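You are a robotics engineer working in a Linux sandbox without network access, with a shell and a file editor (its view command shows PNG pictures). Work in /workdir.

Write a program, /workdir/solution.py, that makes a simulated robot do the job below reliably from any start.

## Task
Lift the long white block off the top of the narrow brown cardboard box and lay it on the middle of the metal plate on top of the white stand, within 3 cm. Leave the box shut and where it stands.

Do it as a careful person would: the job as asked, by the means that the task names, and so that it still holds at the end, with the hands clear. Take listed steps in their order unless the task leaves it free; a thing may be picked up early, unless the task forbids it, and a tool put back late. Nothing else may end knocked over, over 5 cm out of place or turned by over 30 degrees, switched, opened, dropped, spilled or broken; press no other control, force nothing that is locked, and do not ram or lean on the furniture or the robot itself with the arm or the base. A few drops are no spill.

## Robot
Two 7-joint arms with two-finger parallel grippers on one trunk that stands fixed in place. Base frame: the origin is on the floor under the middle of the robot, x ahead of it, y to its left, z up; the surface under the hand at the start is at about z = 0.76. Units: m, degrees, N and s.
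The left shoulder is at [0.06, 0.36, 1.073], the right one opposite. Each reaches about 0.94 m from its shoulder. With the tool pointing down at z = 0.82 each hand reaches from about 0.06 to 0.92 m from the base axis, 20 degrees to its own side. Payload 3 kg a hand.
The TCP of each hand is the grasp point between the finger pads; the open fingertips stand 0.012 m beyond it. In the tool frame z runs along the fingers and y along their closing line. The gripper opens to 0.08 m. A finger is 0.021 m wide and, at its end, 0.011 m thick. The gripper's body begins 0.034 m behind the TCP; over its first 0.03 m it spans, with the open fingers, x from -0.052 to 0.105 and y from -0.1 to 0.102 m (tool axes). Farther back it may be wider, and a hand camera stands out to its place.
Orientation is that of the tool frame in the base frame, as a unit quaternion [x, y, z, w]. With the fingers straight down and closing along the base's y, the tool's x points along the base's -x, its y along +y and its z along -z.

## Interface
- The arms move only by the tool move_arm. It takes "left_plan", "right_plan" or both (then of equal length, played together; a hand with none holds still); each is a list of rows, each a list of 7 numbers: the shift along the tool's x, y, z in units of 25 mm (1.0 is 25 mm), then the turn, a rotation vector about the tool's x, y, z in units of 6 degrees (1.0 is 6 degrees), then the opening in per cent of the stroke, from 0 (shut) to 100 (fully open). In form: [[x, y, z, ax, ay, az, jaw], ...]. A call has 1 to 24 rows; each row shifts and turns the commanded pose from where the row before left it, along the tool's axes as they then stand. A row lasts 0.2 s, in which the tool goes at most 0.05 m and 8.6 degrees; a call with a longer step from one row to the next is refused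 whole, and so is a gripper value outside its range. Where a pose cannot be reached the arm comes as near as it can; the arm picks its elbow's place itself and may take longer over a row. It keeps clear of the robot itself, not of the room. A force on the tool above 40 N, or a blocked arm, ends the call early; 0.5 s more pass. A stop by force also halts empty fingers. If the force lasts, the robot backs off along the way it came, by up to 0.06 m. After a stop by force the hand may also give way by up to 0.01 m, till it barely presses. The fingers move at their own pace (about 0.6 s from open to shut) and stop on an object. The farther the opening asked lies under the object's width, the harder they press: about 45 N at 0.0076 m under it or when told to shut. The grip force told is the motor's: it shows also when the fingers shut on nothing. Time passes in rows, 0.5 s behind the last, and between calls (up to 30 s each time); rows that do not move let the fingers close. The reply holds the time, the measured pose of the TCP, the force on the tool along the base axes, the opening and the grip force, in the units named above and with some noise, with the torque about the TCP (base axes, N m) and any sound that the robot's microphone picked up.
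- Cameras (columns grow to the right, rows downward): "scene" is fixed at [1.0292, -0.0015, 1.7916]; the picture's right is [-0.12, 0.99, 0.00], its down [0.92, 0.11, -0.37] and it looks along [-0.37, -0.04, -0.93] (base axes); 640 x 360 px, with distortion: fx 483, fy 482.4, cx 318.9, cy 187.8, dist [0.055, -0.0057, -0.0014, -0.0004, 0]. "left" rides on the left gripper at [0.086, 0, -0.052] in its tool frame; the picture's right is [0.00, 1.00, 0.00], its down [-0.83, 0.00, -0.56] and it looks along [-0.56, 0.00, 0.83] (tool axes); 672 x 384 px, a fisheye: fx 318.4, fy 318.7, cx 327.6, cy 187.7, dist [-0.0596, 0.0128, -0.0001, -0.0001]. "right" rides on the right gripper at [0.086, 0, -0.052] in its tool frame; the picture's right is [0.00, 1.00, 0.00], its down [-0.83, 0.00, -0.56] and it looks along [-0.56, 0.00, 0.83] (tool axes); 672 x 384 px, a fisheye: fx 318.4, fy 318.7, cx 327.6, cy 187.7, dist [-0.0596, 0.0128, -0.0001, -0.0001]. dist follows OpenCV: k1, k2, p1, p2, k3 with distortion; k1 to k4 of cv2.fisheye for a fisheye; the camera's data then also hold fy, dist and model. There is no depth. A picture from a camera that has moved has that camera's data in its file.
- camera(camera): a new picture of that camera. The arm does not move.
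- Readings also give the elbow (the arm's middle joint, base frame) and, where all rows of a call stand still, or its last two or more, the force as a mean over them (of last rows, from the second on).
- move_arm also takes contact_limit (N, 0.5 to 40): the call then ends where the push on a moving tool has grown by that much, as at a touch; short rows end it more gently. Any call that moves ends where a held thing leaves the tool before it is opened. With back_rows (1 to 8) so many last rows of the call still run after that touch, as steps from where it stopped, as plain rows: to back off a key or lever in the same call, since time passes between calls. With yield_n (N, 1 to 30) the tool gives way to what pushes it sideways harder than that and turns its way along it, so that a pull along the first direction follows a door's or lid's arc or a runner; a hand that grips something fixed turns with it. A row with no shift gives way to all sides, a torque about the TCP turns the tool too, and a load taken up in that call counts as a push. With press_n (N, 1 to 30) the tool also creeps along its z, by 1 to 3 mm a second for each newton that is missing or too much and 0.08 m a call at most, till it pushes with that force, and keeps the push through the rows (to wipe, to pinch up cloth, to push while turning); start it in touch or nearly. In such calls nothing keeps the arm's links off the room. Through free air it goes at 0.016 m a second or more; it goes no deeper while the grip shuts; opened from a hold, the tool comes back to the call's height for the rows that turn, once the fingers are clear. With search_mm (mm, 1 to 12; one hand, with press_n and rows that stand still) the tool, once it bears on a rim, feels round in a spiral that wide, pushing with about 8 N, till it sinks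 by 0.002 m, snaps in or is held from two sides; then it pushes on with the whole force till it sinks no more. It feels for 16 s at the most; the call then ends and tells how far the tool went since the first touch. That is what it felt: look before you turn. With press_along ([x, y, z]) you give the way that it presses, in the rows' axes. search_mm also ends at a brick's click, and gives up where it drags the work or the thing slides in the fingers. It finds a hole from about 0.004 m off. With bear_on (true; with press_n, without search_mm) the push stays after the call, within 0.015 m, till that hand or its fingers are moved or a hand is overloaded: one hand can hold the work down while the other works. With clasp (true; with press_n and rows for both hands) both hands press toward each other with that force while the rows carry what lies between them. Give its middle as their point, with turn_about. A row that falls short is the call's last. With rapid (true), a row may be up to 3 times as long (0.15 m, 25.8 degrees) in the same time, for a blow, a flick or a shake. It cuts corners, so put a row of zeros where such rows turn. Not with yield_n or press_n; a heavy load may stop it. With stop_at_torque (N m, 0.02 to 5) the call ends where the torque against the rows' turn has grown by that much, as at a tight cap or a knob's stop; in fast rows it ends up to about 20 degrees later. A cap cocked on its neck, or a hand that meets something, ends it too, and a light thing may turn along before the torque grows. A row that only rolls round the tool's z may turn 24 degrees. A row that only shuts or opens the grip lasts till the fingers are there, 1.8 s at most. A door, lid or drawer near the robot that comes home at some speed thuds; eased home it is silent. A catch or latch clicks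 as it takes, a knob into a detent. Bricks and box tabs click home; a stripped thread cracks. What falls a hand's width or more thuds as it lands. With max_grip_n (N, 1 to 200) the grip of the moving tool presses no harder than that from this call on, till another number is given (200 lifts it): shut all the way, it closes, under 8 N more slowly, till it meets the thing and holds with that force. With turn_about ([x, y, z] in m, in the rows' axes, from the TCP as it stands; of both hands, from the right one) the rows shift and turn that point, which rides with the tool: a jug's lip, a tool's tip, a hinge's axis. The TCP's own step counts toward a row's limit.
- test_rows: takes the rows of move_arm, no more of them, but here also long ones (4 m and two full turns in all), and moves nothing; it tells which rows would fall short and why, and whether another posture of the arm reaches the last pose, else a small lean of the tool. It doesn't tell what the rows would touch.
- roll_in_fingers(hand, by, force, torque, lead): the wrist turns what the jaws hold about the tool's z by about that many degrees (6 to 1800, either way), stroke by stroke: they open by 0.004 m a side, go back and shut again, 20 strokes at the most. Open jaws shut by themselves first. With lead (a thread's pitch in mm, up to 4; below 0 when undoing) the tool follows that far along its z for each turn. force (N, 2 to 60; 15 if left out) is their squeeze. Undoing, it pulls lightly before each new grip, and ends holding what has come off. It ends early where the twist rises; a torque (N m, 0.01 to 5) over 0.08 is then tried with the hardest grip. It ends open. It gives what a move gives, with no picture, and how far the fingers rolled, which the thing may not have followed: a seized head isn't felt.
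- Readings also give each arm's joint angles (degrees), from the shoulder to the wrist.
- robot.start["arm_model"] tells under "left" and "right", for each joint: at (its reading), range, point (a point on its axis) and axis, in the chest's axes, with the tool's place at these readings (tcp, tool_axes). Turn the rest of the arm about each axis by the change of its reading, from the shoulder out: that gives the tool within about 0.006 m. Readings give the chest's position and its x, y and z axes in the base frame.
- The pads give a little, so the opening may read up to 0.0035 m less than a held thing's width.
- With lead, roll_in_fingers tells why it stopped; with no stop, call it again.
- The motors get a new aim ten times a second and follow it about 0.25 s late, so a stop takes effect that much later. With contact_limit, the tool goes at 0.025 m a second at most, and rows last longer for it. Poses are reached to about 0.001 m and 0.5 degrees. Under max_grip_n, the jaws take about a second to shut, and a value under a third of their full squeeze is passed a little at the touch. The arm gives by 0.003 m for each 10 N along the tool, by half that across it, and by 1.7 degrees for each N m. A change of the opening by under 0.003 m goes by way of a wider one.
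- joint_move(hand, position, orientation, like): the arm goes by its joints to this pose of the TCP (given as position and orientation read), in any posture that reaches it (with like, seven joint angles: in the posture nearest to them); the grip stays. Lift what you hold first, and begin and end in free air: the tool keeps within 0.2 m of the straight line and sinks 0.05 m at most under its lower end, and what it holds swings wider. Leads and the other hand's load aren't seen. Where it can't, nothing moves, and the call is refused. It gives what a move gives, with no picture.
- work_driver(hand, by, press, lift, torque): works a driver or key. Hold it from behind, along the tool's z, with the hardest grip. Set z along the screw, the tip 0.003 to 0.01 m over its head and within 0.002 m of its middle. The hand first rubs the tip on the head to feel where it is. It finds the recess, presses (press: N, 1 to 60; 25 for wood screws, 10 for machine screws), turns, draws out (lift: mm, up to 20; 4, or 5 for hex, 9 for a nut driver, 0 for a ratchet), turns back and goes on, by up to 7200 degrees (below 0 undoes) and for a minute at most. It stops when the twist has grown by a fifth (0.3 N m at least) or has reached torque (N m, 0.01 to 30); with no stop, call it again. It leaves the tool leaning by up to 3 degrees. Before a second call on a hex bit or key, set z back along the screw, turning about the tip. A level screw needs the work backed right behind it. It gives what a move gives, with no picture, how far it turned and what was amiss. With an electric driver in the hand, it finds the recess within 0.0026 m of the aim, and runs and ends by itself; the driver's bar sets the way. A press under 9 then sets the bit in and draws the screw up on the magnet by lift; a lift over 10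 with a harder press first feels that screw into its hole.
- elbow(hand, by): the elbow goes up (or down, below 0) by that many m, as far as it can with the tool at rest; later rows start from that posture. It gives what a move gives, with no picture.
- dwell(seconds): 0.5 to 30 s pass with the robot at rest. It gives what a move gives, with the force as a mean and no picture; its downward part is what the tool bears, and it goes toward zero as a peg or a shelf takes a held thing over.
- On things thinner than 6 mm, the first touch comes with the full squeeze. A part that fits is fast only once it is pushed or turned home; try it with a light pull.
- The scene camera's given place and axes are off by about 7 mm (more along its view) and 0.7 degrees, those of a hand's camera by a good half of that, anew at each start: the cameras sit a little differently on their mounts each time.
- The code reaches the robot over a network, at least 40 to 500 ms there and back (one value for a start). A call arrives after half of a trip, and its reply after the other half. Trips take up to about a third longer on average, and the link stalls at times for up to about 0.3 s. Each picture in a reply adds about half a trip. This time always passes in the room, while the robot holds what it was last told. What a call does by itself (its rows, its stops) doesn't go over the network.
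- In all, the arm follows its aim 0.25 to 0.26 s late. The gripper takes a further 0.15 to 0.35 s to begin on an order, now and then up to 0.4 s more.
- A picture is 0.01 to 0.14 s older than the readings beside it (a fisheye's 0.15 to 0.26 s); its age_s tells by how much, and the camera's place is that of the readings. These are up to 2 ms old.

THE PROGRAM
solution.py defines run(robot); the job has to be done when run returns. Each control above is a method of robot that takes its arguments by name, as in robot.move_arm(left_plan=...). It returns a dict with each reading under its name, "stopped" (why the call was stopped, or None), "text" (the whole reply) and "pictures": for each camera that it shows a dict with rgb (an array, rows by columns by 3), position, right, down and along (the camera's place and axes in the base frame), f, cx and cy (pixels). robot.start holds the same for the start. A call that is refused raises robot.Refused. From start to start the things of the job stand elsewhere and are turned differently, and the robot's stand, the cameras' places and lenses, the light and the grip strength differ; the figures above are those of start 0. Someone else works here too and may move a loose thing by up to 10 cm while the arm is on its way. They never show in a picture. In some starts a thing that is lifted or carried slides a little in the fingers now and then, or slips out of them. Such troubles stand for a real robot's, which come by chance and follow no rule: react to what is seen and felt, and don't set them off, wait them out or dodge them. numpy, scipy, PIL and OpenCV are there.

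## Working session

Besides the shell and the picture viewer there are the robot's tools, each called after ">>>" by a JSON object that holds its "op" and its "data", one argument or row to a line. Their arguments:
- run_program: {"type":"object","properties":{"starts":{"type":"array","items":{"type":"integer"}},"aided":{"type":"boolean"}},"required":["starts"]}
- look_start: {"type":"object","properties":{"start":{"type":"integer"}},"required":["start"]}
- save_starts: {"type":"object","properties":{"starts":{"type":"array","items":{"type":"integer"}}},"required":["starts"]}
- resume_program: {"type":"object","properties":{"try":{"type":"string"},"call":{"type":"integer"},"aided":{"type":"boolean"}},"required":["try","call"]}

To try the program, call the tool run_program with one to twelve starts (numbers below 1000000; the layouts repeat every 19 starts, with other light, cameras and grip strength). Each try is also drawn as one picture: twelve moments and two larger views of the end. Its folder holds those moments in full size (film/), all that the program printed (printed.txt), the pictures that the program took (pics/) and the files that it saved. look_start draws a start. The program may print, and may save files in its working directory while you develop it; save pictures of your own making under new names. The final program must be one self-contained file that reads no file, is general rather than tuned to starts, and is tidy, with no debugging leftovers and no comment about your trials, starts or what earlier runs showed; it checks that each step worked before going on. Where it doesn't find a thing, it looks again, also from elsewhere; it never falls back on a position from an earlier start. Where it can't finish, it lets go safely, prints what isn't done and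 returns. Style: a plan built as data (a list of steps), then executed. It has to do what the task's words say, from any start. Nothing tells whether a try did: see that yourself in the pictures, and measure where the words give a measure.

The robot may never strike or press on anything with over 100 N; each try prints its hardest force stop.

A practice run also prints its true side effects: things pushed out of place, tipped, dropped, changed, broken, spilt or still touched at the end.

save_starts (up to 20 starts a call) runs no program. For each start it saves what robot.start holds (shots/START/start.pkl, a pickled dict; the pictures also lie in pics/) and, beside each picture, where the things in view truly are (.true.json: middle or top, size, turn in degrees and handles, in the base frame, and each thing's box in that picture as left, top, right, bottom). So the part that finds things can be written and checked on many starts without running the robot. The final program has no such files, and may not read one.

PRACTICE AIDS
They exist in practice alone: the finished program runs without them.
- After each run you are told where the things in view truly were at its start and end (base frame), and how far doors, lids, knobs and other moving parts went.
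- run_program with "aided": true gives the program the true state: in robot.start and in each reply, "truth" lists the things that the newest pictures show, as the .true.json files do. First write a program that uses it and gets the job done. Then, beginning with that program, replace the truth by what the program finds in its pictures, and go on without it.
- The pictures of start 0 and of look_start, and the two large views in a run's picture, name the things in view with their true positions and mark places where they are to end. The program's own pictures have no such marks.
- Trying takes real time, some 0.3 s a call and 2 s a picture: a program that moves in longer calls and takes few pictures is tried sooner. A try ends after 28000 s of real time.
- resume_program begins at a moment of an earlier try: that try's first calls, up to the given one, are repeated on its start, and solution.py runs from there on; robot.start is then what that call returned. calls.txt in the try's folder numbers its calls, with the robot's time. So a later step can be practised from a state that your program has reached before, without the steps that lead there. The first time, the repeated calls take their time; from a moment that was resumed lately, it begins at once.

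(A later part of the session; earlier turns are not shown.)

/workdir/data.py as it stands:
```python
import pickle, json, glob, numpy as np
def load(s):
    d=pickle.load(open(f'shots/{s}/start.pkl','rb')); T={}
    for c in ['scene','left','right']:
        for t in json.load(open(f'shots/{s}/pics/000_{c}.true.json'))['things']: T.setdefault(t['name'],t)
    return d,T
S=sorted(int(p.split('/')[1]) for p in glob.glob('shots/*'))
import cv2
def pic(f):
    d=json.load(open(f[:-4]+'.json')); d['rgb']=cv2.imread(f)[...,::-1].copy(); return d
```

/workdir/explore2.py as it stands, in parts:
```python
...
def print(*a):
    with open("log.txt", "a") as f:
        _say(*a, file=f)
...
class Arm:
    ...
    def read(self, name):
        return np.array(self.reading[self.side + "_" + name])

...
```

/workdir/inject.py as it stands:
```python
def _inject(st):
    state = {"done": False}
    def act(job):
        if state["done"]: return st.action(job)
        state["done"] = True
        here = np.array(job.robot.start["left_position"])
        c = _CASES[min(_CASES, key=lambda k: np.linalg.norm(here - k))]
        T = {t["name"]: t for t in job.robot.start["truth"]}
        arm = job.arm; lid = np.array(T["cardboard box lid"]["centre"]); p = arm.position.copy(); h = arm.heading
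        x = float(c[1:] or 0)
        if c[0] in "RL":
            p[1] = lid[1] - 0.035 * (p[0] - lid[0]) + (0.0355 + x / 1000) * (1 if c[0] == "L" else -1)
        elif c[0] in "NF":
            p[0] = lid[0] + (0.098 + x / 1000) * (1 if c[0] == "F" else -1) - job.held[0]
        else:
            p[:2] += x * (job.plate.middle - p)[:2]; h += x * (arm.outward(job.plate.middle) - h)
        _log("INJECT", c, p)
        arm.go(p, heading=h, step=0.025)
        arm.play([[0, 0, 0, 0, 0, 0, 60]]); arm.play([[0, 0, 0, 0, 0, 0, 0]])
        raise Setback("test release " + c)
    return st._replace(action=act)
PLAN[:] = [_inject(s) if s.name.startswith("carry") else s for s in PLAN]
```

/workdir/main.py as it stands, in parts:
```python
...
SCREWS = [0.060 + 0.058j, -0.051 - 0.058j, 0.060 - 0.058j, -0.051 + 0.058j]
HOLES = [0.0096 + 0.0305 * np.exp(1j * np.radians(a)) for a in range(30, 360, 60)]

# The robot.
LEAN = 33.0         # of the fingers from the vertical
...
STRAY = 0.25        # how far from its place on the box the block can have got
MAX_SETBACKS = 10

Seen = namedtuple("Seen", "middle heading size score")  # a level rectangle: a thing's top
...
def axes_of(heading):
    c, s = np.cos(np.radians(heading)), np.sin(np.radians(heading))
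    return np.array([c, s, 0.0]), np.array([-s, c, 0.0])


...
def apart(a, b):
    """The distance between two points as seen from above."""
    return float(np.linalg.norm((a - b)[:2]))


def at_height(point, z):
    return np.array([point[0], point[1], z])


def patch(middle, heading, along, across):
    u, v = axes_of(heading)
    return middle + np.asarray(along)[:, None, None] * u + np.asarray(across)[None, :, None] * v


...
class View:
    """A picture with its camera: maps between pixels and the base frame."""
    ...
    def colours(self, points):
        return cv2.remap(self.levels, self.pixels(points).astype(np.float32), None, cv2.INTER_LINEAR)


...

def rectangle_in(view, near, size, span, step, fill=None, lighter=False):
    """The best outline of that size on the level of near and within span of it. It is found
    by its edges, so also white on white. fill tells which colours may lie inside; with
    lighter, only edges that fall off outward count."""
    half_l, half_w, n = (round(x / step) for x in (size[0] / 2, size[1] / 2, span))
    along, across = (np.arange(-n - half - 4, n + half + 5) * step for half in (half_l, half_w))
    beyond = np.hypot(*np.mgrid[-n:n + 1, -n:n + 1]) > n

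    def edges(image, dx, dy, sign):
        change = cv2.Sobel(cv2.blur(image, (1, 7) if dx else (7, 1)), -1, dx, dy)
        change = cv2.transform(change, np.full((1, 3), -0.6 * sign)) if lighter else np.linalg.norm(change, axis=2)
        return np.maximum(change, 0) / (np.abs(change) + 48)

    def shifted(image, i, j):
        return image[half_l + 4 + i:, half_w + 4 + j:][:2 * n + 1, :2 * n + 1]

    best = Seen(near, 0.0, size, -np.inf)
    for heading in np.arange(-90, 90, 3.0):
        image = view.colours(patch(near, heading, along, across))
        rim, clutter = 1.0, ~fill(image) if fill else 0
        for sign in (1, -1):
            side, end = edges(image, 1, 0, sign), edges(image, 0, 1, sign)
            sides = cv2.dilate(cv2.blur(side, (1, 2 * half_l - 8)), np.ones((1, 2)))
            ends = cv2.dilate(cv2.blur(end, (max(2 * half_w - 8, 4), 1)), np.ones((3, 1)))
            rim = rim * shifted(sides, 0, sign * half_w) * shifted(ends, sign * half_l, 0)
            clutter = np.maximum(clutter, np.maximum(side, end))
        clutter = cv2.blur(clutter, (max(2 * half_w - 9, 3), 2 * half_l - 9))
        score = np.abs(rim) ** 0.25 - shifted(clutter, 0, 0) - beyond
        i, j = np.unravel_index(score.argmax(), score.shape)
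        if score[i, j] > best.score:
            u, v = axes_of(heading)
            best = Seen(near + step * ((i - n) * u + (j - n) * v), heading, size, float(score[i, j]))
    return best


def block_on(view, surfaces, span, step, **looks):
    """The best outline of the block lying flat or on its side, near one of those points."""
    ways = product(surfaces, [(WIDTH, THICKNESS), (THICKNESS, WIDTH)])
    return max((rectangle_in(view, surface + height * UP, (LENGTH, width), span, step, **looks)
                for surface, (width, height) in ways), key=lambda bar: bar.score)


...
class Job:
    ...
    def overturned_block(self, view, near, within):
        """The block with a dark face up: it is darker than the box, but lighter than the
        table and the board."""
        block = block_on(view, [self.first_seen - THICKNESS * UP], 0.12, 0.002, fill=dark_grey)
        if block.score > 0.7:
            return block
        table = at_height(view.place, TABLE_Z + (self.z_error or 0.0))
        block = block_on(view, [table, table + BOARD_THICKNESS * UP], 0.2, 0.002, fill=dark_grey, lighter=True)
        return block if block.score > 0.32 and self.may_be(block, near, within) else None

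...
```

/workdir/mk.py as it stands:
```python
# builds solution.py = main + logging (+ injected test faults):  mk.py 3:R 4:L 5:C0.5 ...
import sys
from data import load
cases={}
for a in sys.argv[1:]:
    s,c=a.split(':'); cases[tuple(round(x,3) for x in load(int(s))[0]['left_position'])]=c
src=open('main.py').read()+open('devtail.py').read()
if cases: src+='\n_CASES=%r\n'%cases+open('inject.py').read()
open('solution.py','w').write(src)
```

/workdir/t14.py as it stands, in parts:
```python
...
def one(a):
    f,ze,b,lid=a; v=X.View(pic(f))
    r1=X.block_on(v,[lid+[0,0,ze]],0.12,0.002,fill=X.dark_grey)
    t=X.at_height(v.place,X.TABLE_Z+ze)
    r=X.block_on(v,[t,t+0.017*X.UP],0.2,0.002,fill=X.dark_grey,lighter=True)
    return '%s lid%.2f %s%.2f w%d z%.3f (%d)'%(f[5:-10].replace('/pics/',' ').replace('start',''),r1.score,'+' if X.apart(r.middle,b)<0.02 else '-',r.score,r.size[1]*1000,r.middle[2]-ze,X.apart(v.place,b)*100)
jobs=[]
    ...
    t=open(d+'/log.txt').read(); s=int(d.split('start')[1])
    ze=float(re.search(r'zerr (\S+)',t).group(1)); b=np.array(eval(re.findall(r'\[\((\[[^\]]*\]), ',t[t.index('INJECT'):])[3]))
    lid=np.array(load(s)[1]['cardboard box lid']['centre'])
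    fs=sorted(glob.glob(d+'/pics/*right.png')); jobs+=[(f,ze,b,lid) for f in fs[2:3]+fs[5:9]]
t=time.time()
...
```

>>> {"op": "run_program", "data": {
  "starts": [10,2,13,5],
  "aided": true
}}

```text
start 10: the program ran to its end; ended at 214 s after 102 calls; force stops 0; side effects: white block was dropped, not set down; picture: runs/018_start10/film.png
truly, at the start (base frame, m): white block middle [0.671, -0.014, 0.883]; mounting plate top [0.9, -0.19, 0.928], turned -90.0 degrees; cardboard box lid middle [0.661, 0.005, 0.874], turned to -0.0 degrees (shut 0.0, open 150.0); cardboard box middle [0.657, 0.005, 0.816], turned -93.0 degrees; usb lead middle [0.666, 0.154, 0.764]; data plug middle [0.612, 0.306, 0.764], turned 30.0 degrees; flat usb plug middle [0.516, 0.306, 0.764], turned -5.0 degrees; data lead middle [0.767, 0.093, 0.766]; jog button middle [0.68, 0.42, 0.803], slid to -0.0 (shut 0.0, open 0.003); red stop knob middle [0.742, 0.42, 0.819], slid to 0.0 (shut 0.0, open 0.007); jog pendant middle [0.71, 0.42, 0.78], turned -90.0 degrees
truly, at the end (base frame, m): white block middle [0.894, -0.19, 0.936]; mounting plate top [0.9, -0.19, 0.928], turned -90.0 degrees; yellow sticky flag middle [0.599, -0.219, 0.779], turned 178.0 degrees; yellow sticky flag middle [0.535, -0.202, 0.777], turned 85.0 degrees; cardboard box lid middle [0.661, 0.005, 0.874], turned to -0.0 degrees (shut 0.0, open 150.0); black board middle [0.634, -0.226, 0.768], turned -92.0 degrees; control box power switch middle [0.802, -0.236, 0.796], turned to 9.0 degrees (shut -9.0, open 9.0); clear button middle [0.802, -0.212, 0.796], slid to -0.0 (shut 0.0, open 0.002); home button middle [0.802, -0.19, 0.797], slid to -0.0 (shut 0.0, open 0.002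); cardboard box middle [0.657, 0.005, 0.816], turned -93.0 degrees; self test button middle [0.802, -0.166, 0.798], slid to -0.0 (shut 0.0, open 0.002)
truly, parts that move: cardboard box lid turns from 0 (shut) to 150 (open) degrees: -0 at the start, -0 to -0 on the way, -0 at the end; jog button slides from 0 (shut) to 3 (open) mm: -0 at the start, -0 to -0 on the way, -0 at the end; red stop knob slides from 0 (shut) to 7 (open) mm: 0 at the start, 0 to 0 on the way, 0 at the end; control box power switch turns from -9 (shut) to 9 (open) degrees: 9 at the start, 9 to 9 on the way, 9 at the end; home button slides from 0 (shut) to 2 (open) mm: -0 at the start, -0 to -0 on the way, -0 at the end; clear button slides from 0 (shut) to 2 (open) mm: -0 at the start, -0 to -0 on the way, -0 at the end; self test button slides from 0 (shut) to 2 (open) mm: -0 at the start, -0 to -0 on the way, -0 at the end
Could not carry the block: test release R2.
Could not lift the block: stopped in row 9 (right hand): the held thing left the tool; the commanded pose is now the measured one.
The block lies 0.1 cm from the plate's middle.
Done.

start 2: the program ran to its end; ended at 313 s after 173 calls; force stops 0; side effects: white block was dropped, not set down; picture: runs/018_start2/film.png
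truly, at the start (base frame, m): white block middle [0.618, 0.079, 0.883]; mounting plate top [0.9, -0.14, 0.928], turned -90.0 degrees; cardboard box lid middle [0.661, 0.055, 0.874], turned to -0.0 degrees (shut 0.0, open 150.0); flat usb plug middle [0.516, 0.356, 0.764], turned -5.0 degrees; cardboard box middle [0.657, 0.055, 0.816], turned -93.0 degrees; usb lead middle [0.666, 0.204, 0.764]; data plug middle [0.612, 0.356, 0.764], turned 30.0 degrees; yellow sticky flag middle [0.599, -0.169, 0.779], turned 178.0 degrees; yellow sticky flag middle [0.535, -0.152, 0.777], turned 85.0 degrees
truly, at the end (base frame, m): white block middle [0.614, 0.121, 0.768]; mounting plate top [0.9, -0.14, 0.928], turned -90.0 degrees; yellow sticky flag middle [0.599, -0.169, 0.779], turned 178.0 degrees; yellow sticky flag middle [0.535, -0.152, 0.777], turned 85.0 degrees; black board middle [0.634, -0.176, 0.768], turned -92.0 degrees; cardboard box lid middle [0.661, 0.055, 0.874], turned to -0.0 degrees (shut 0.0, open 150.0); yellow sticky flag middle [0.574, -0.418, 0.76], turned 138.0 degrees; control box power switch middle [0.802, -0.186, 0.796], turned to 9.0 degrees (shut -9.0, open 9.0); clear button middle [0.802, -0.162, 0.796], slid to -0.0 (shut 0.0, open 0.002); home button middle [0.802, -0.14, 0.797], slid to -0.0 (shut 0.0, open 0.002); self test button middle [0.802, -0.116, 0.798], slid to -0.0 (shut 0.0, open 0.002)
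truly, parts that move: cardboard box lid turns from 0 (shut) to 150 (open) degrees: -0 at the start, -0 to -0 on the way, -0 at the end; self test button slides from 0 (shut) to 2 (open) mm: -0 at the start, -0 to -0 on the way, -0 at the end; home button slides from 0 (shut) to 2 (open) mm: -0 at the start, -0 to -0 on the way, -0 at the end; clear button slides from 0 (shut) to 2 (open) mm: -0 at the start, -0 to -0 on the way, -0 at the end; control box power switch turns from -9 (shut) to 9 (open) degrees: 9 at the start, 9 to 9 on the way, 9 at the end; jog button slides from 0 (shut) to 3 (open) mm: -0 at the start, -0 to -0 on the way, -0 at the end
Could not carry the block: test release L2.
Could not measure the block: the block isn't where it seemed to be.
Could not find the block: the block isn't seen.
Could not measure the block: the block isn't where it seemed to be.
Could not find the block: the block isn't seen.
Not done: find the block, measure the block, make room to grip it, reach the block, grip the block, lift the block, carry the block, lay the block on the plate, check where it lies, withdraw.

start 13: the program ran to its end; ended at 97 s after 57 calls; force stops 0; side effects: none; picture: runs/018_start13/film.png
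truly, at the start (base frame, m): white block middle [0.649, 0.174, 0.883]; mounting plate top [0.9, -0.04, 0.928], turned -90.0 degrees; cardboard box lid middle [0.661, 0.155, 0.874], turned to -0.0 degrees (shut 0.0, open 150.0); yellow sticky flag middle [0.599, -0.069, 0.779], turned 178.0 degrees; yellow sticky flag middle [0.535, -0.052, 0.777], turned 85.0 degrees; black board middle [0.634, -0.077, 0.768], turned -92.0 degrees; flat usb plug middle [0.516, 0.456, 0.764], turned -5.0 degrees; cardboard box middle [0.657, 0.155, 0.816], turned -93.0 degrees; yellow sticky flag middle [0.574, -0.318, 0.76], turned 138.0 degrees; usb lead middle [0.666, 0.304, 0.764]; data plug middle [0.612, 0.455, 0.764], turned 30.0 degrees; small screwdriver middle [0.613, -0.394, 0.767], turned -53.0 degrees
truly, at the end (base frame, m): white block middle [0.897, -0.041, 0.936]; mounting plate top [0.9, -0.04, 0.928], turned -90.0 degrees; yellow sticky flag middle [0.574, -0.318, 0.76], turned 138.0 degrees; yellow sticky flag middle [0.599, -0.069, 0.779], turned 178.0 degrees; small screwdriver middle [0.613, -0.394, 0.767], turned -53.0 degrees; yellow sticky flag middle [0.535, -0.052, 0.777], turned 85.0 degrees; black board middle [0.634, -0.077, 0.768], turned -92.0 degrees; driver bit middle [0.679, -0.399, 0.763], turned -88.0 degrees; yellow jar lid middle [0.761, -0.494, 0.844], turned -90.0 degrees; sticky note pad middle [0.66, -0.439, 0.769], turned -70.0 degrees; flat usb plug middle [0.516, 0.456, 0.764], turned -5.0 degrees
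truly, parts that move: cardboard box lid turns from 0 (shut) to 150 (open) degrees: -0 at the start, -0 to -0 on the way, -0 at the end; self test button slides from 0 (shut) to 2 (open) mm: -0 at the start, -0 to -0 on the way, -0 at the end; home button slides from 0 (shut) to 2 (open) mm: -0 at the start, -0 to -0 on the way, -0 at the end; clear button slides from 0 (shut) to 2 (open) mm: -0 at the start, -0 to -0 on the way, -0 at the end; control box power switch turns from -9 (shut) to 9 (open) degrees: 9 at the start, 9 to 9 on the way, 9 at the end
Could not carry the block: test release C0.75.
The block lies 0.2 cm from the plate's middle.
Done.

start 5: the program ran to its end; ended at 281 s after 138 calls; force stops 0; side effects: white block was dropped, not set down; picture: runs/018_start5/film.png
truly, at the start (base frame, m): white block middle [0.674, 0.002, 0.883]; mounting plate top [0.9, -0.19, 0.928], turned -90.0 degrees; cardboard box lid middle [0.661, 0.005, 0.874], turned to -0.0 degrees (shut 0.0, open 150.0); flat usb plug middle [0.516, 0.306, 0.764], turned -5.0 degrees; cardboard box middle [0.657, 0.005, 0.816], turned -93.0 degrees; usb lead middle [0.666, 0.154, 0.764]; data plug middle [0.612, 0.306, 0.764], turned 30.0 degrees; jog button middle [0.68, 0.42, 0.803], slid to -0.0 (shut 0.0, open 0.003); yellow sticky flag middle [0.599, -0.219, 0.779], turned 178.0 degrees
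truly, at the end (base frame, m): white block middle [0.831, 0.022, 0.775]; mounting plate top [0.9, -0.19, 0.928], turned -90.0 degrees; cardboard box lid middle [0.661, 0.005, 0.874], turned to -0.0 degrees (shut 0.0, open 150.0); flat usb plug middle [0.516, 0.306, 0.764], turned -5.0 degrees; data plug middle [0.612, 0.306, 0.764], turned 30.0 degrees; jog button middle [0.68, 0.42, 0.803], slid to -0.0 (shut 0.0, open 0.003); usb lead middle [0.666, 0.154, 0.764]; red stop knob middle [0.742, 0.42, 0.819], slid to 0.0 (shut 0.0, open 0.007); cardboard box middle [0.657, 0.005, 0.816], turned -93.0 degrees; jog pendant middle [0.71, 0.42, 0.78], turned -90.0 degrees
truly, parts that move: cardboard box lid turns from 0 (shut) to 150 (open) degrees: -0 at the start, -0 to -0 on the way, -0 at the end; jog button slides from 0 (shut) to 3 (open) mm: -0 at the start, -0 to -0 on the way, -0 at the end; control box power switch turns from -9 (shut) to 9 (open) degrees: 9 at the start, 9 to 9 on the way, 9 at the end; self test button slides from 0 (shut) to 2 (open) mm: -0 at the start, -0 to -0 on the way, -0 at the end; home button slides from 0 (shut) to 2 (open) mm: -0 at the start, -0 to -0 on the way, -0 at the end; clear button slides from 0 (shut) to 2 (open) mm: -0 at the start, -0 to -0 on the way, -0 at the end; red stop knob slides from 0 (shut) to 7 (open) mm: 0 at the start, 0 to 0 on the way, 0 at the end
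Could not carry the block: test release F4.
Could not make room to grip it: not even the fingertips can get at the block.
Could not make room to grip it: not even the fingertips can get at the block.
Could not make room to grip it: not even the fingertips can get at the block.
Could not make room to grip it: not even the fingertips can get at the block.
Not done: make room to grip it, reach the block, grip the block, lift the block, carry the block, lay the block on the plate, check where it lies, withdraw.
```

```bash
cd /workdir; sed -n '/INJECT/,$p' runs/018_start10/log.txt | cut -c1-170 | sed -n '18,200p'
```

```text
  -> Seen(middle=array([ 0.6699, -0.0566,  0.802 ]), heading=-6.0, size=(0.117, 0.024), score=0.5976762771606445) Seen(middle=array([0.6579, 0.0077, 0.8852]), heading=-3.
make room to grip it
   mv 61.0 r [0.5588, -0.2401, 1.1527] 0.0546 0.0  [([0.668, -0.058, 0.785], 0.793)]
   mv 66.5 r [0.5604, -0.2404, 1.1492] 0.0546 0.1  [([0.668, -0.058, 0.785], 0.793)]
   mv 71.3 r [0.5608, -0.2413, 1.1471] 0.0546 0.1  [([0.668, -0.058, 0.785], 0.793)]
   mv 76.2 r [0.5608, -0.2412, 1.1471] 0.0 0.0  [([0.668, -0.058, 0.785], 0.793)]
   mv 78.6 r [0.6509, -0.0567, 1.0084] 0.0 0.0  [([0.668, -0.058, 0.785], 0.793)]
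   mv 86.2 r [0.6473, -0.0532, 0.835] 0.0 0.0  [([0.668, -0.058, 0.785], 0.793)]
   mv 89.1 r [0.6487, -0.0535, 0.8067] 0.0 0.1 stopped in row 10 (right hand): the force on the tool changed by as much as [([0.669, -0.058, 0.785], 0.793)]
   mv 95.7 r [0.5045, -0.0751, 0.8079] 0.0 0.2  [([0.525, -0.079, 0.785], 0.793)]
   mv 97.5 r [0.5028, -0.0757, 1.0045] 0.0 0.1  [([0.525, -0.079, 0.785], 0.793)]
   mv 99.1 r [0.5029, -0.0748, 1.0048] 0.0546 0.0  [([0.525, -0.079, 0.785], 0.793)]
   mv 101.5 r [0.561, -0.2387, 1.1501] 0.0546 0.1  [([0.525, -0.079, 0.785], 0.793)]
   mv 107.1 r [0.5618, -0.239, 1.1512] 0.0546 0.1  [([0.525, -0.079, 0.785], 0.793)]
   mv 111.2 r [0.5619, -0.2395, 1.1506] 0.0546 0.1  [([0.525, -0.079, 0.785], 0.793)]
   mv 114.3 r [0.4909, -0.1012, 1.0171] 0.0546 0.0  [([0.525, -0.079, 0.785], 0.793)]
   camera {'camera': 'right'} [([0.525, -0.079, 0.785], 0.793)]
   mv 120.5 r [0.6288, -0.037, 1.1193] 0.0546 0.0  [([0.525, -0.079, 0.785], 0.793)]
   camera {'camera': 'right'} [([0.525, -0.079, 0.785], 0.793)]
reach the block
   mv 123.8 r [0.4975, -0.0748, 1.007] 0.0546 0.1  [([0.525, -0.079, 0.785], 0.793)]
   mv 130.6 r [0.497, -0.0749, 0.8571] 0.0546 0.1  [([0.525, -0.079, 0.785], 0.793)]
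   camera {'camera': 'right'} [([0.525, -0.079, 0.785], 0.793)]
   mv 136.6 r [0.524, -0.0778, 0.8524] 0.0546 0.0  [([0.525, -0.079, 0.785], 0.793)]
   mv 140.8 r [0.5229, -0.0784, 0.7931] 0.0546 0.1 stopped in row 17 (right hand): the force on the tool changed by as much as [([0.525, -0.079, 0.785], 0.793)]
   mv 141.8 r [0.524, -0.0784, 0.7949] 0.0546 0.1  [([0.525, -0.079, 0.785], 0.793)]
  -> Seen(middle=array([ 0.5241, -0.078 ,  0.802 ]), heading=-3.0, size=(0.117, 0.024), score=0.7290375232696533) Seen(middle=array([0.6558, 0.0058, 0.8852]), heading=-3.
grip the block
   mv 145.5 r [0.524, -0.0777, 0.7953] 0.0222 7.7  [([0.525, -0.078, 0.785], 0.794)]
lift the block
   mv 148.9 r [0.5242, -0.0797, 0.9747] 0.0176 0.0 stopped in row 9 (right hand): the held thing left the tool; the commanded  [([0.55, -0.08, 0.785], 0.793)]
  !! Setback('stopped in row 9 (right hand): the held thing left the tool; the commanded pose is now the measured one')
  -> held [0.0002 0.0005] sag 0.0012 zerr 0.00901279940120947
find the block
   dwell {'seconds': 0.5} [([0.55, -0.08, 0.785], 0.793)]
   mv 151.7 r [0.5242, -0.0797, 0.9747] 0.0544 0.1  [([0.55, -0.08, 0.785], 0.793)]
   camera {'camera': 'scene'} [([0.55, -0.08, 0.785], 0.793)]
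   mv 153.6 r [0.5235, -0.0799, 1.0061] 0.0544 0.0  [([0.55, -0.08, 0.785], 0.793)]
   mv 155.3 r [0.4821, -0.1053, 1.0885] 0.0544 0.1  [([0.55, -0.08, 0.785], 0.793)]
   camera {'camera': 'right'} [([0.55, -0.08, 0.785], 0.793)]
  -> Seen(middle=array([ 0.5513, -0.0783,  0.802 ]), heading=-3.0, size=(0.117, 0.024), score=0.6857209205627441) Seen(middle=array([0.6558, 0.0058, 0.8852]), heading=-3.
measure the block
   mv 160.8 r [0.5066, -0.1047, 1.0169] 0.0544 0.2  [([0.55, -0.08, 0.785], 0.793)]
   camera {'camera': 'right'} [([0.55, -0.08, 0.785], 0.793)]
   mv 167.4 r [0.6274, -0.0363, 1.1205] 0.0544 0.0  [([0.55, -0.08, 0.785], 0.793)]
   camera {'camera': 'right'} [([0.55, -0.08, 0.785], 0.793)]
  -> Seen(middle=array([ 0.5528, -0.0789,  0.802 ]), heading=-3.0, size=(0.117, 0.024), score=0.7213813662528992) Seen(middle=array([0.6558, 0.0058, 0.8852]), heading=-3.
make room to grip it
reach the block
   mv 170.8 r [0.525, -0.0788, 1.0048] 0.0544 0.1  [([0.55, -0.08, 0.785], 0.793)]
   mv 177.4 r [0.5245, -0.0767, 0.8576] 0.0544 0.0  [([0.55, -0.08, 0.785], 0.793)]
   camera {'camera': 'right'} [([0.55, -0.08, 0.785], 0.793)]
   mv 183.1 r [0.5279, -0.0772, 0.8518] 0.0544 0.0  [([0.55, -0.08, 0.785], 0.793)]
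   mv 187.2 r [0.5288, -0.0774, 0.793] 0.0544 0.1 stopped in row 17 (right hand): the force on the tool changed by as much as [([0.55, -0.08, 0.785], 0.793)]
   mv 188.2 r [0.5295, -0.0782, 0.7942] 0.0544 0.0  [([0.55, -0.08, 0.785], 0.793)]
  -> Seen(middle=array([ 0.5517, -0.0794,  0.802 ]), heading=-3.0, size=(0.117, 0.024), score=0.7481563687324524) Seen(middle=array([0.6558, 0.0058, 0.8852]), heading=-3.
grip the block
   mv 191.8 r [0.5295, -0.0779, 0.7945] 0.0226 7.4  [([0.55, -0.079, 0.785], 0.793)]
lift the block
   mv 194.5 r [0.5291, -0.0786, 0.9746] 0.0226 7.7  [([0.549, -0.08, 0.965], 0.974)]
   camera {'camera': 'right'} [([0.549, -0.08, 0.965], 0.973)]
  -> held [ 0.0223 -0.    ] sag 0.0000 zerr 0.00901279940120947
carry the block
   mv 198.7 r [0.8735, -0.194, 0.975] 0.0226 6.9  [([0.894, -0.19, 0.966], 0.974)]
lay the block on the plate
   mv 201.4 r [0.8741, -0.1941, 0.9451] 0.0226 6.8 stopped in row 9 (right hand): the force on the tool changed by as much as  [([0.894, -0.19, 0.936], 0.944)]
   mv 202.7 r [0.8741, -0.194, 0.945] 0.0547 0.0  [([0.894, -0.19, 0.936], 0.944)]
   mv 204.1 r [0.8748, -0.1949, 0.9845] 0.0547 0.0  [([0.894, -0.19, 0.936], 0.944)]
check where it lies
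   mv 205.8 r [0.875, -0.1954, 1.0076] 0.0796 0.0  [([0.894, -0.19, 0.936], 0.944)]
   mv 207.4 r [0.8327, -0.328, 1.0552] 0.0796 0.0  [([0.894, -0.19, 0.936], 0.944)]
   camera {'camera': 'right'} [([0.894, -0.19, 0.936], 0.944)]
  -> Seen(middle=array([ 0.8951, -0.1897,  0.9519]), heading=12.0, size=(0.117, 0.024), score=0.778427004814148) Seen(middle=array([0.6558, 0.0058, 0.8852]), heading=-3.0
withdraw
   mv 212.5 r [0.5597, -0.2389, 1.15] 0.0796 0.1  [([0.894, -0.19, 0.936], 0.944)]
   mv 213.5 r [0.5609, -0.2394, 1.151] 0.0796 0.0  [([0.894, -0.19, 0.936], 0.944)]
```

```bash
cd /workdir; python3 mk.py; grep -l "left the tool" runs/*/printed.txt; grep -rn "dropped" runs/*/*.txt | cut -c1-200 | head; ls runs/018_start10; head -5 runs/018_start10/calls.txt
```

```text
runs/009_start4/printed.txt
runs/010_start10/printed.txt
runs/011_start22/printed.txt
runs/012_start35/printed.txt
runs/016_start4/printed.txt
runs/017_start10/printed.txt
runs/018_start10/printed.txt
calls.txt
film
film.png
log.txt
pics
printed.txt
solution.py
1 2.5 s move_arm
2 8.1 s move_arm
3 9.3 s move_arm
4 9.6 s test_rows
5 12.1 s move_arm
```

>>> {"op": "run_program", "data": {
  "starts": [10,4,22,35],
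  "aided": true
}}

```text
start 10: the program ran to its end; ended at 79 s after 52 calls; force stops 0; side effects: none; picture: runs/019_start10/film.png
truly, at the start (base frame, m): white block middle [0.671, -0.014, 0.883]; mounting plate top [0.9, -0.19, 0.928], turned -90.0 degrees; cardboard box lid middle [0.661, 0.005, 0.874], turned to -0.0 degrees (shut 0.0, open 150.0); cardboard box middle [0.657, 0.005, 0.816], turned -93.0 degrees; usb lead middle [0.666, 0.154, 0.764]; data plug middle [0.612, 0.306, 0.764], turned 30.0 degrees; flat usb plug middle [0.516, 0.306, 0.764], turned -5.0 degrees; data lead middle [0.767, 0.093, 0.766]; jog button middle [0.68, 0.42, 0.803], slid to -0.0 (shut 0.0, open 0.003); red stop knob middle [0.742, 0.42, 0.819], slid to 0.0 (shut 0.0, open 0.007); jog pendant middle [0.71, 0.42, 0.78], turned -90.0 degrees
truly, at the end (base frame, m): white block middle [0.896, -0.19, 0.936]; mounting plate top [0.9, -0.19, 0.928], turned -90.0 degrees; yellow sticky flag middle [0.599, -0.219, 0.779], turned 178.0 degrees; yellow sticky flag middle [0.535, -0.202, 0.777], turned 85.0 degrees; cardboard box lid middle [0.661, 0.005, 0.874], turned to -0.0 degrees (shut 0.0, open 150.0); black board middle [0.634, -0.226, 0.768], turned -92.0 degrees; control box power switch middle [0.802, -0.236, 0.796], turned to 9.0 degrees (shut -9.0, open 9.0); clear button middle [0.802, -0.212, 0.796], slid to -0.0 (shut 0.0, open 0.002); home button middle [0.802, -0.19, 0.797], slid to -0.0 (shut 0.0, open 0.002); cardboard box middle [0.657, 0.005, 0.816], turned -93.0 degrees; self test button middle [0.802, -0.166, 0.798], slid to -0.0 (shut 0.0, open 0.002)
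truly, parts that move: cardboard box lid turns from 0 (shut) to 150 (open) degrees: -0 at the start, -0 to -0 on the way, -0 at the end; jog button slides from 0 (shut) to 3 (open) mm: -0 at the start, -0 to -0 on the way, -0 at the end; red stop knob slides from 0 (shut) to 7 (open) mm: 0 at the start, 0 to 0 on the way, 0 at the end; control box power switch turns from -9 (shut) to 9 (open) degrees: 9 at the start, 9 to 9 on the way, 9 at the end; self test button slides from 0 (shut) to 2 (open) mm: -0 at the start, -0 to -0 on the way, -0 at the end; home button slides from 0 (shut) to 2 (open) mm: -0 at the start, -0 to -0 on the way, -0 at the end; clear button slides from 0 (shut) to 2 (open) mm: -0 at the start, -0 to -0 on the way, -0 at the end
Could not lift the block: stopped in row 5 (right hand): the held thing left the tool; the commanded pose is now the measured one.
The block lies 0.0 cm from the plate's middle.
Done.

start 4: the program ran to its end; ended at 55 s after 31 calls; force stops 0; side effects: none; picture: runs/019_start4/film.png
truly, at the start (base frame, m): white block middle [0.627, -0.016, 0.883]; mounting plate top [0.9, -0.19, 0.928], turned -90.0 degrees; cardboard box lid middle [0.661, 0.005, 0.874], turned to -0.0 degrees (shut 0.0, open 150.0); cardboard box middle [0.657, 0.005, 0.816], turned -93.0 degrees; yellow sticky flag middle [0.599, -0.219, 0.779], turned 178.0 degrees; black board middle [0.634, -0.227, 0.768], turned -92.0 degrees; yellow sticky flag middle [0.535, -0.202, 0.777], turned 85.0 degrees; usb lead middle [0.666, 0.154, 0.764]; flat usb plug middle [0.516, 0.306, 0.764], turned -5.0 degrees; data plug middle [0.612, 0.305, 0.764], turned 30.0 degrees; yellow sticky flag middle [0.574, -0.468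, 0.76], turned 138.0 degrees; data lead middle [0.767, 0.092, 0.766]; white stand middle [0.958, -0.195, 0.844], turned -90.0 degrees; control box middle [0.88, -0.198, 0.798], turned -90.0 degrees; small screwdriver middle [0.613, -0.544, 0.767], turned -53.0 degrees
truly, at the end (base frame, m): white block middle [0.894, -0.192, 0.936]; mounting plate top [0.9, -0.19, 0.928], turned -90.0 degrees; yellow sticky flag middle [0.599, -0.219, 0.779], turned 178.0 degrees; yellow sticky flag middle [0.535, -0.202, 0.777], turned 85.0 degrees; cardboard box lid middle [0.66, 0.005, 0.874], turned to -0.0 degrees (shut 0.0, open 150.0); black board middle [0.634, -0.227, 0.768], turned -92.0 degrees; control box power switch middle [0.802, -0.237, 0.796], turned to 9.0 degrees (shut -9.0, open 9.0); clear button middle [0.802, -0.212, 0.796], slid to -0.0 (shut 0.0, open 0.002); home button middle [0.802, -0.19, 0.797], slid to -0.0 (shut 0.0, open 0.002); cardboard box middle [0.657, 0.005, 0.816], turned -93.0 degrees; self test button middle [0.802, -0.166, 0.798], slid to -0.0 (shut 0.0, open 0.002)
truly, parts that move: cardboard box lid turns from 0 (shut) to 150 (open) degrees: -0 at the start, -0 to -0 on the way, -0 at the end; self test button slides from 0 (shut) to 2 (open) mm: -0 at the start, -0 to -0 on the way, -0 at the end; home button slides from 0 (shut) to 2 (open) mm: -0 at the start, -0 to -0 on the way, -0 at the end; clear button slides from 0 (shut) to 2 (open) mm: -0 at the start, -0 to -0 on the way, -0 at the end; control box power switch turns from -9 (shut) to 9 (open) degrees: 9 at the start, 9 to 9 on the way, 9 at the end
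The block lies 0.1 cm from the plate's middle.
Done.

start 22: the program ran to its end; ended at 47 s after 31 calls; force stops 0; side effects: none; picture: runs/019_start22/film.png
truly, at the start (base frame, m): white block middle [0.711, 0.048, 0.883]; mounting plate top [0.95, -0.14, 0.928], turned -90.0 degrees; cardboard box lid middle [0.711, 0.055, 0.874], turned to -0.0 degrees (shut 0.0, open 150.0); cardboard box middle [0.707, 0.055, 0.816], turned -93.0 degrees; yellow sticky flag middle [0.585, -0.152, 0.777], turned 85.0 degrees; yellow sticky flag middle [0.649, -0.169, 0.779], turned 178.0 degrees; usb lead middle [0.716, 0.204, 0.764]; black board middle [0.684, -0.176, 0.768], turned -92.0 degrees; yellow sticky flag middle [0.624, -0.418, 0.76], turned 138.0 degrees; flat usb plug middle [0.566, 0.356, 0.764], turned -5.0 degrees; data plug middle [0.662, 0.356, 0.764], turned 30.0 degrees; small screwdriver middle [0.663, -0.494, 0.767], turned -53.0 degrees; data lead middle [0.817, 0.143, 0.766]
truly, at the end (base frame, m): white block middle [0.949, -0.138, 0.936]; mounting plate top [0.95, -0.14, 0.928], turned -90.0 degrees; yellow sticky flag middle [0.585, -0.152, 0.777], turned 85.0 degrees; yellow sticky flag middle [0.649, -0.169, 0.779], turned 178.0 degrees; black board middle [0.684, -0.176, 0.768], turned -92.0 degrees; cardboard box lid middle [0.71, 0.055, 0.874], turned to -0.0 degrees (shut 0.0, open 150.0); yellow sticky flag middle [0.624, -0.418, 0.76], turned 138.0 degrees
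truly, parts that move: cardboard box lid turns from 0 (shut) to 150 (open) degrees: -0 at the start, -0 to -0 on the way, -0 at the end; self test button slides from 0 (shut) to 2 (open) mm: -0 at the start, -0 to -0 on the way, -0 at the end; home button slides from 0 (shut) to 2 (open) mm: -0 at the start, -0 to -0 on the way, -0 at the end; clear button slides from 0 (shut) to 2 (open) mm: -0 at the start, -0 to -0 on the way, -0 at the end; control box power switch turns from -9 (shut) to 9 (open) degrees: 9 at the start, 9 to 9 on the way, 9 at the end
The block lies 0.4 cm from the plate's middle.
Done.

start 35: the program ran to its end; ended at 94 s after 73 calls; force stops 0; side effects: none; picture: runs/019_start35/film.png
truly, at the start (base frame, m): white block middle [0.712, 0.093, 0.883]; mounting plate top [0.9, -0.09, 0.928], turned -90.0 degrees; cardboard box lid middle [0.661, 0.105, 0.874], turned to -0.0 degrees (shut 0.0, open 150.0); cardboard box middle [0.657, 0.105, 0.816], turned -93.0 degrees; yellow sticky flag middle [0.599, -0.119, 0.779], turned 178.0 degrees; yellow sticky flag middle [0.535, -0.102, 0.777], turned 85.0 degrees; black board middle [0.634, -0.127, 0.768], turned -92.0 degrees; usb lead middle [0.666, 0.254, 0.764]
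truly, at the end (base frame, m): white block middle [0.897, -0.09, 0.936]; mounting plate top [0.9, -0.09, 0.928], turned -90.0 degrees; yellow sticky flag middle [0.599, -0.119, 0.779], turned 178.0 degrees; yellow sticky flag middle [0.535, -0.102, 0.777], turned 85.0 degrees; black board middle [0.634, -0.127, 0.768], turned -92.0 degrees; yellow sticky flag middle [0.574, -0.368, 0.76], turned 138.0 degrees; small screwdriver middle [0.613, -0.444, 0.767], turned -53.0 degrees; control box power switch middle [0.802, -0.137, 0.796], turned to 9.0 degrees (shut -9.0, open 9.0); clear button middle [0.802, -0.112, 0.796], slid to -0.0 (shut 0.0, open 0.002); flat usb plug middle [0.516, 0.406, 0.764], turned -5.0 degrees
truly, parts that move: cardboard box lid turns from 0 (shut) to 150 (open) degrees: -0 at the start, -0 to -0 on the way, -0 at the end; control box power switch turns from -9 (shut) to 9 (open) degrees: 9 at the start, 9 to 9 on the way, 9 at the end; self test button slides from 0 (shut) to 2 (open) mm: -0 at the start, -0 to -0 on the way, -0 at the end; home button slides from 0 (shut) to 2 (open) mm: -0 at the start, -0 to -0 on the way, -0 at the end; clear button slides from 0 (shut) to 2 (open) mm: -0 at the start, -0 to -0 on the way, -0 at the end
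Could not lift the block: stopped in row 5 (right hand): the held thing left the tool; the commanded pose is now the measured one.
Could not lift the block: stopped in row 5 (right hand): the held thing left the tool; the commanded pose is now the measured one.
The block lies 0.1 cm from the plate's middle.
Done.
```

```bash
cd /workdir; ls runs/018_start2/pics | grep -v json | tr '\n' ' '; sed -n '/INJECT/,$p' runs/018_start2/log.txt | grep -v "mv " | cut -c1-170 | head -24; cat t10.py | head -40; cat data.py
```

```text
000_left.png 000_right.png 000_scene.png 007_right.png 011_right.png 017_right.png 026_right.png 033_scene.png 037_right.png 038_scene.png 041_right.png 042_scene.png 045_right.png 046_scene.png 049_right.png 050_scene.png 053_right.png 054_scene.png 057_right.png 058_scene.png 061_right.png 065_right.png 069_right.png 070_scene.png 073_right.png 074_scene.png 077_right.png 078_scene.png 081_right.png 082_scene.png 085_right.png 086_scene.png 089_right.png 090_scene.png 093_right.png 094_scene.png 097_right.png 098_scene.png 101_right.png 102_scene.png 105_right.png 106_scene.png 108_scene.png 111_right.png 112_scene.png 115_right.png 116_scene.png 119_right.png 120_scene.png 123_right.png 124_scene.png 127_right.png 128_scene.png 131_right.png 132_scene.png 135_right.png 138_right.png 142_right.png 143_scene.png 146_right.png 147_scene.png 150_right.png 151_scene.png 154_right.png 155_scene.png 158_right.png 159_scene.png 162_right.png 163_scene.png 166_right.png 167_scene.png 170_right.png 171_scene.png 174_right.png 175_scene.png 178_right.png 179_scene.png INJECT L2 [0.6141 0.0941 0.974 ]
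find the block
   dwell {'seconds': 0.5} [([0.614, 0.121, 0.768], 0.776)]
   camera {'camera': 'scene'} [([0.614, 0.121, 0.768], 0.776)]
   camera {'camera': 'right'} [([0.614, 0.121, 0.768], 0.776)]
   camera {'camera': 'scene'} [([0.614, 0.121, 0.768], 0.776)]
   camera {'camera': 'right'} [([0.614, 0.121, 0.768], 0.776)]
   camera {'camera': 'scene'} [([0.614, 0.121, 0.768], 0.776)]
   camera {'camera': 'right'} [([0.614, 0.121, 0.768], 0.776)]
   camera {'camera': 'scene'} [([0.614, 0.121, 0.768], 0.776)]
   camera {'camera': 'right'} [([0.614, 0.121, 0.768], 0.776)]
   camera {'camera': 'scene'} [([0.614, 0.121, 0.768], 0.776)]
   camera {'camera': 'right'} [([0.614, 0.121, 0.768], 0.776)]
   camera {'camera': 'scene'} [([0.614, 0.121, 0.768], 0.776)]
   camera {'camera': 'right'} [([0.614, 0.121, 0.768], 0.776)]
   camera {'camera': 'scene'} [([0.614, 0.121, 0.768], 0.776)]
   camera {'camera': 'right'} [([0.614, 0.121, 0.768], 0.776)]
  -> Seen(middle=array([0.6065, 0.1258, 0.7773]), heading=3.0, size=(0.117, 0.024), score=0.44112324714660645) 
measure the block
   camera {'camera': 'right'} [([0.614, 0.121, 0.768], 0.776)]
   camera {'camera': 'right'} [([0.614, 0.121, 0.768], 0.776)]
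  !! Setback("the block isn't where it seemed to be")
  -> Seen(middle=array([0.6065, 0.1258, 0.7773]), heading=3.0, size=(0.117, 0.024), score=0.44112324714660645) 
find the block
import main as X
from data import *
def draw(v,r,c=(0,0,255),im=None):
    im=v.rgb[...,::-1].copy() if im is None else im
    p=v.pixels(X.patch(r.middle,r.heading,[-r.size[0]/2,r.size[0]/2],[-r.size[1]/2,r.size[1]/2])).reshape(-1,2)[[0,1,3,2]]
    cv2.polylines(im,[p.round().astype(np.int32)],True,c,1); return im
if __name__=='__main__':
  ims=[]
  for s,n in [(10,11),(10,34),(10,42),(2,34),(2,54),(3,34),(3,37),(3,41),(16,60)]:
    v=X.View(pic(f'runs/013_start{s}/pics/{n:03d}_right.png'))
    ims.append(draw(v,X.rectangle_in(v,X.at_height(v.place,0.785),(X.LENGTH,X.WIDTH),0.22,0.002)))
  cv2.imwrite('m.png',cv2.resize(np.vstack([np.hstack(ims[i:i+3]) for i in (0,3,6)]),None,fx=.75,fy=.75,interpolation=cv2.INTER_AREA))
import pickle, json, glob, numpy as np
def load(s):
    d=pickle.load(open(f'shots/{s}/start.pkl','rb')); T={}
    for c in ['scene','left','right']:
        for t in json.load(open(f'shots/{s}/pics/000_{c}.true.json'))['things']: T.setdefault(t['name'],t)
    return d,T
S=sorted(int(p.split('/')[1]) for p in glob.glob('shots/*'))
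import cv2
def pic(f):
    d=json.load(open(f[:-4]+'.json')); d['rgb']=cv2.imread(f)[...,::-1].copy(); return d
```

```bash
cd /workdir; cat > t15.py <<'E'
import main as X
from data import *
ims=[]
for n in (37,53,57,61,65,69):
    v=X.View(pic(f'runs/018_start2/pics/{n:03d}_right.png'))
    im=v.colours(X.patch(np.array([0.61,0.125,0.777]),0,np.arange(0.12,-0.12,-0.0007),np.arange(0.08,-0.08,-0.0007)))
    ims.append(np.clip(im*2.2,0,255).astype(np.uint8)[...,::-1]); print(n,v.place.round(2), im[150:190,108:120].mean((0,1)).round(), im[150:190,70:90].mean((0,1)).round())
cv2.imwrite('m.png',np.hstack(ims))
E
python3 t15.py
```

```text
37 [0.61 0.09 1.18] [44. 43. 43.] [37. 31. 26.]
53 [ 0.61 -0.    1.23] [93. 83. 66.] [41. 35. 29.]
57 [ 0.61 -0.22  1.23] [121. 107.  81.] [132. 116.  86.]
61 [0.62 0.22 1.23] [49. 48. 47.] [40. 34. 29.]
65 [0.6  0.12 1.11] [54. 53. 52.] [48. 43. 37.]
69 [0.6  0.12 1.19] [44. 44. 43.] [39. 34. 30.]
```

View /workdir/m.png

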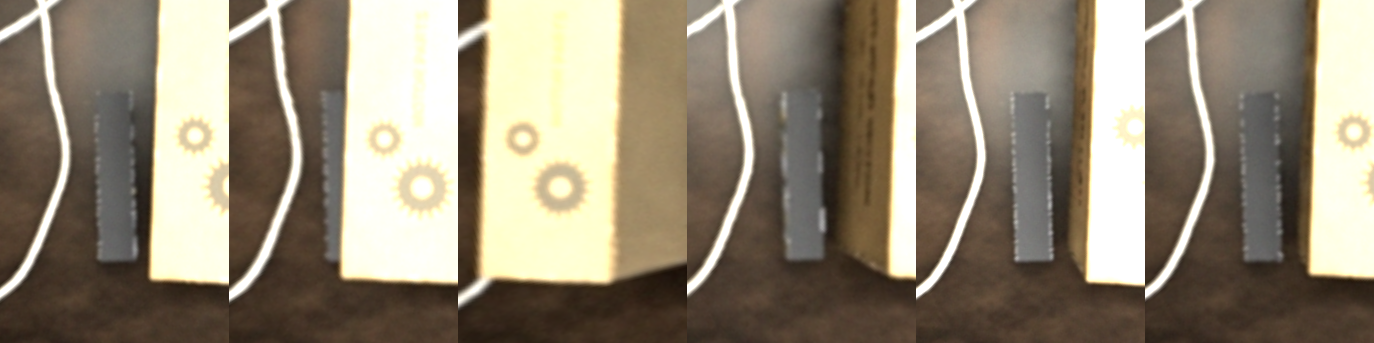

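```bash
cd /workdir; cat > t16.py <<'E'
import re, sys, time, types
from data import *
from multiprocessing import Pool
cv2.setNumThreads(1)
src=open('main.py').read()
def mod(s):
    m=types.ModuleType('m'); exec(s,m.__dict__); return m
b=src.replace("np.full((1, 3), -0.6 * sign)","-sign * np.array([[0.0, 0.5, 1.3]])")
c=b.replace("rim, clutter = 1.0, ~fill","rim, tips, clutter = 1.0, [], ~fill").replace("rim = rim * shifted(sides, 0, sign * half_w) * shifted(ends, sign * half_l, 0)","rim = rim * shifted(sides, 0, sign * half_w); tips.append(shifted(ends, sign * half_l, 0))").replace("score = np.abs(rim) ** 0.25","score = np.abs(rim * np.mean(tips, 0) ** 2) ** 0.25")
e=b.replace("shifted(ends, sign * half_l, 0)","np.maximum(shifted(ends, sign * half_l, 0), 0.2)")
M=[mod(x) for x in (src,b,c,e)]; X=M[0]
def one(a):
    f,ze,b,fs=a; v=X.View(pic(f)); out=f[5:-10].replace('/pics/',' ').replace('start','')+' (%d)'%(X.apart(v.place,b)*100)
    t=X.at_height(v.place,X.TABLE_Z+ze)
    for m in M:
        r=m.block_on(v,[t,t+0.017*X.UP],0.2,0.002,fill=X.dark_grey,lighter=True)
        out+='  %s%.2f w%d'%('+' if X.apart(r.middle,b)<0.02 else '-' if X.apart(r.middle,fs)<0.25 else '.',r.score,r.size[1]*1000)
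    return out
jobs=[]
for d,sel in (('runs/018_start2',[2,4,5,6,7,8,9,10,11,12]),('runs/014_start2',[5,6,7]),('runs/018_start10',[2,5,6]),('runs/017_start16',[2,5,6]),('runs/014_start14',[2]),('runs/016_start10',[5,6,12,13,14])):
    t=open(d+'/log.txt').read(); s=int(d.split('start')[1])
    ze=float(re.search(r'zerr (\S+)',t).group(1)); b=np.array(eval(re.findall(r'\[\((\[[^\]]*\]), ',t[t.index('INJECT'):])[3]))
    first=np.array(load(s)[1]['white block']['centre'])
    fs=sorted(glob.glob(d+'/pics/*right.png')); jobs+=[(fs[i],ze,b,first) for i in sel if i<len(fs)]
with Pool(2) as p:
    for r in p.imap(one,jobs): print(r)
E
time python3 t16.py
```

```text
018_2 011 (5)  -0.20 w24  -0.20 w24  -0.21 w24  -0.20 w24
018_2 026 (5)  -0.22 w24  -0.23 w24  -0.24 w24  -0.23 w24
018_2 037 (3)  -0.22 w24  -0.23 w24  +0.33 w24  +0.33 w24
018_2 041 (47)  .0.40 w16  .0.40 w16  .0.41 w16  .0.40 w16
018_2 045 (24)  .0.19 w24  .0.19 w24  .0.22 w24  .0.22 w24
018_2 049 (4)  +0.27 w24  +0.29 w24  +0.38 w24  +0.34 w24
018_2 053 (12)  -0.15 w24  -0.19 w24  -0.21 w24  -0.21 w24
018_2 057 (34)  .0.21 w24  .0.21 w24  .0.24 w24  .0.21 w24
018_2 061 (9)  +0.44 w24  +0.48 w24  +0.50 w24  +0.48 w24
018_2 065 (1)  -0.30 w24  -0.30 w24  +0.35 w24  +0.32 w24
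014_2 035 (3)  +0.28 w24  +0.30 w24  +0.41 w24  +0.37 w24
018_10 011 (4)  -0.20 w24  -0.20 w24  -0.24 w24  -0.22 w24
018_10 037 (2)  +0.58 w24  +0.57 w24  +0.57 w24  +0.57 w24
018_10 041 (0)  +0.60 w24  +0.59 w24  +0.59 w24  +0.59 w24
017_16 011 (8)  -0.19 w24  -0.20 w24  -0.21 w24  -0.20 w24
017_16 038 (11)  +0.44 w24  +0.42 w24  +0.47 w24  +0.42 w24
017_16 042 (0)  +0.72 w24  +0.72 w24  +0.72 w24  +0.72 w24
014_14 011 (7)  -0.14 w24  -0.15 w24  -0.19 w24  -0.20 w24
016_10 035 (2)  +0.58 w24  +0.57 w24  +0.57 w24  +0.57 w24
016_10 039 (0)  +0.58 w24  +0.57 w24  +0.57 w24  +0.57 w24
016_10 091 (4)  +0.53 w24  +0.53 w24  +0.53 w24  +0.53 w24
016_10 105 (24)  -0.12 w24  -0.11 w24  -0.16 w24  -0.16 w24
016_10 112 (21)  -0.21 w24  -0.23 w24  -0.24 w24  -0.23 w24
real	2m19.548s
user	3m47.776s
sys	0m37.623s
```

```bash
cd /workdir; python3 - <<'E'
s=open('main.py').read()
i=s.index('def rectangle_in('); j=s.index('def block_on(')
s=s[:i]+'''def rectangle_in(view, near, size, span, step, fill=None, faint=False):
    """The best outline of that size on the level of near and within span of it. It is found
    by its edges, so also white on white. fill tells which colours may lie inside. A faint
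    outline has to be lighter than what lies round it, but one clear end will do."""
    half_l, half_w, n = (round(x / step) for x in (size[0] / 2, size[1] / 2, span))
    along, across = (np.arange(-n - half - 4, n + half + 5) * step for half in (half_l, half_w))
    beyond = np.hypot(*np.mgrid[-n:n + 1, -n:n + 1]) > n

    def edges(image, dx, dy, sign):
        change = cv2.Sobel(cv2.blur(image, (1, 7) if dx else (7, 1)), -1, dx, dy)
        change = cv2.transform(change, -sign * GREY_ON_BROWN) if faint else np.linalg.norm(change, axis=2)
        return np.maximum(change, 0) / (np.abs(change) + 48)

    def shifted(image, i, j):
        return image[half_l + 4 + i:, half_w + 4 + j:][:2 * n + 1, :2 * n + 1]

    best = Seen(near, 0.0, size, -np.inf)
    for heading in np.arange(-90, 90, 3.0):
        image = view.colours(patch(near, heading, along, across))
        sides, ends, clutter = [], [], ~fill(image) if fill else 0
        for sign in (1, -1):
            side, end = edges(image, 1, 0, sign), edges(image, 0, 1, sign)
            clutter = np.maximum(clutter, np.maximum(side, end))
            side = cv2.dilate(cv2.blur(side, (1, 2 * half_l - 8)), np.ones((1, 2)))
            end = cv2.dilate(cv2.blur(end, (max(2 * half_w - 8, 4), 1)), np.ones((3, 1)))
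            sides.append(shifted(side, 0, sign * half_w))
            ends.append(shifted(end, sign * half_l, 0))
        rim = np.prod(sides, 0) * (np.mean(ends, 0) ** 2 if faint else np.prod(ends, 0))
        clutter = cv2.blur(clutter, (max(2 * half_w - 9, 3), 2 * half_l - 9))
        score = np.abs(rim) ** 0.25 - shifted(clutter, 0, 0) - beyond
        i, j = np.unravel_index(score.argmax(), score.shape)
        if score[i, j] > best.score:
            u, v = axes_of(heading)
            best = Seen(near + step * ((i - n) * u + (j - n) * v), heading, size, float(score[i, j]))
    return best


'''+s[j:]
s=s.replace("fill=dark_grey, lighter=True)","fill=dark_grey, faint=True)").replace("block.score > 0.32 and","block.score > 0.29 and")
s=s.replace('''for a in range(30, 360, 60)]
''','''for a in range(30, 360, 60)]
GREY_ON_BROWN = np.array([[0.0, 0.5, 1.3]])  # the weights of red, green and blue that show it best
''')
open('main.py','w').write(s)
E
python3 mk.py 2:L2 0:L3 7:R3 && sed -i 's/^MAX_SETBACKS = 10/MAX_SETBACKS = 4/' solution.py && python3 -c "import solution"; python3 - <<'E'
import sys; sys.path.insert(0,'/workdir')
import main as X
from data import *
v=X.View(pic('runs/018_start2/pics/037_right.png')); t=X.at_height(v.place,0.76)
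print(X.block_on(v,[t,t+0.017*X.UP],0.2,0.002,fill=X.dark_grey,faint=True))
E
```

```text
Seen(middle=array([0.60592332, 0.12454873, 0.793     ]), heading=np.float64(3.0), size=(0.117, 0.024), score=0.333534836769104)
```

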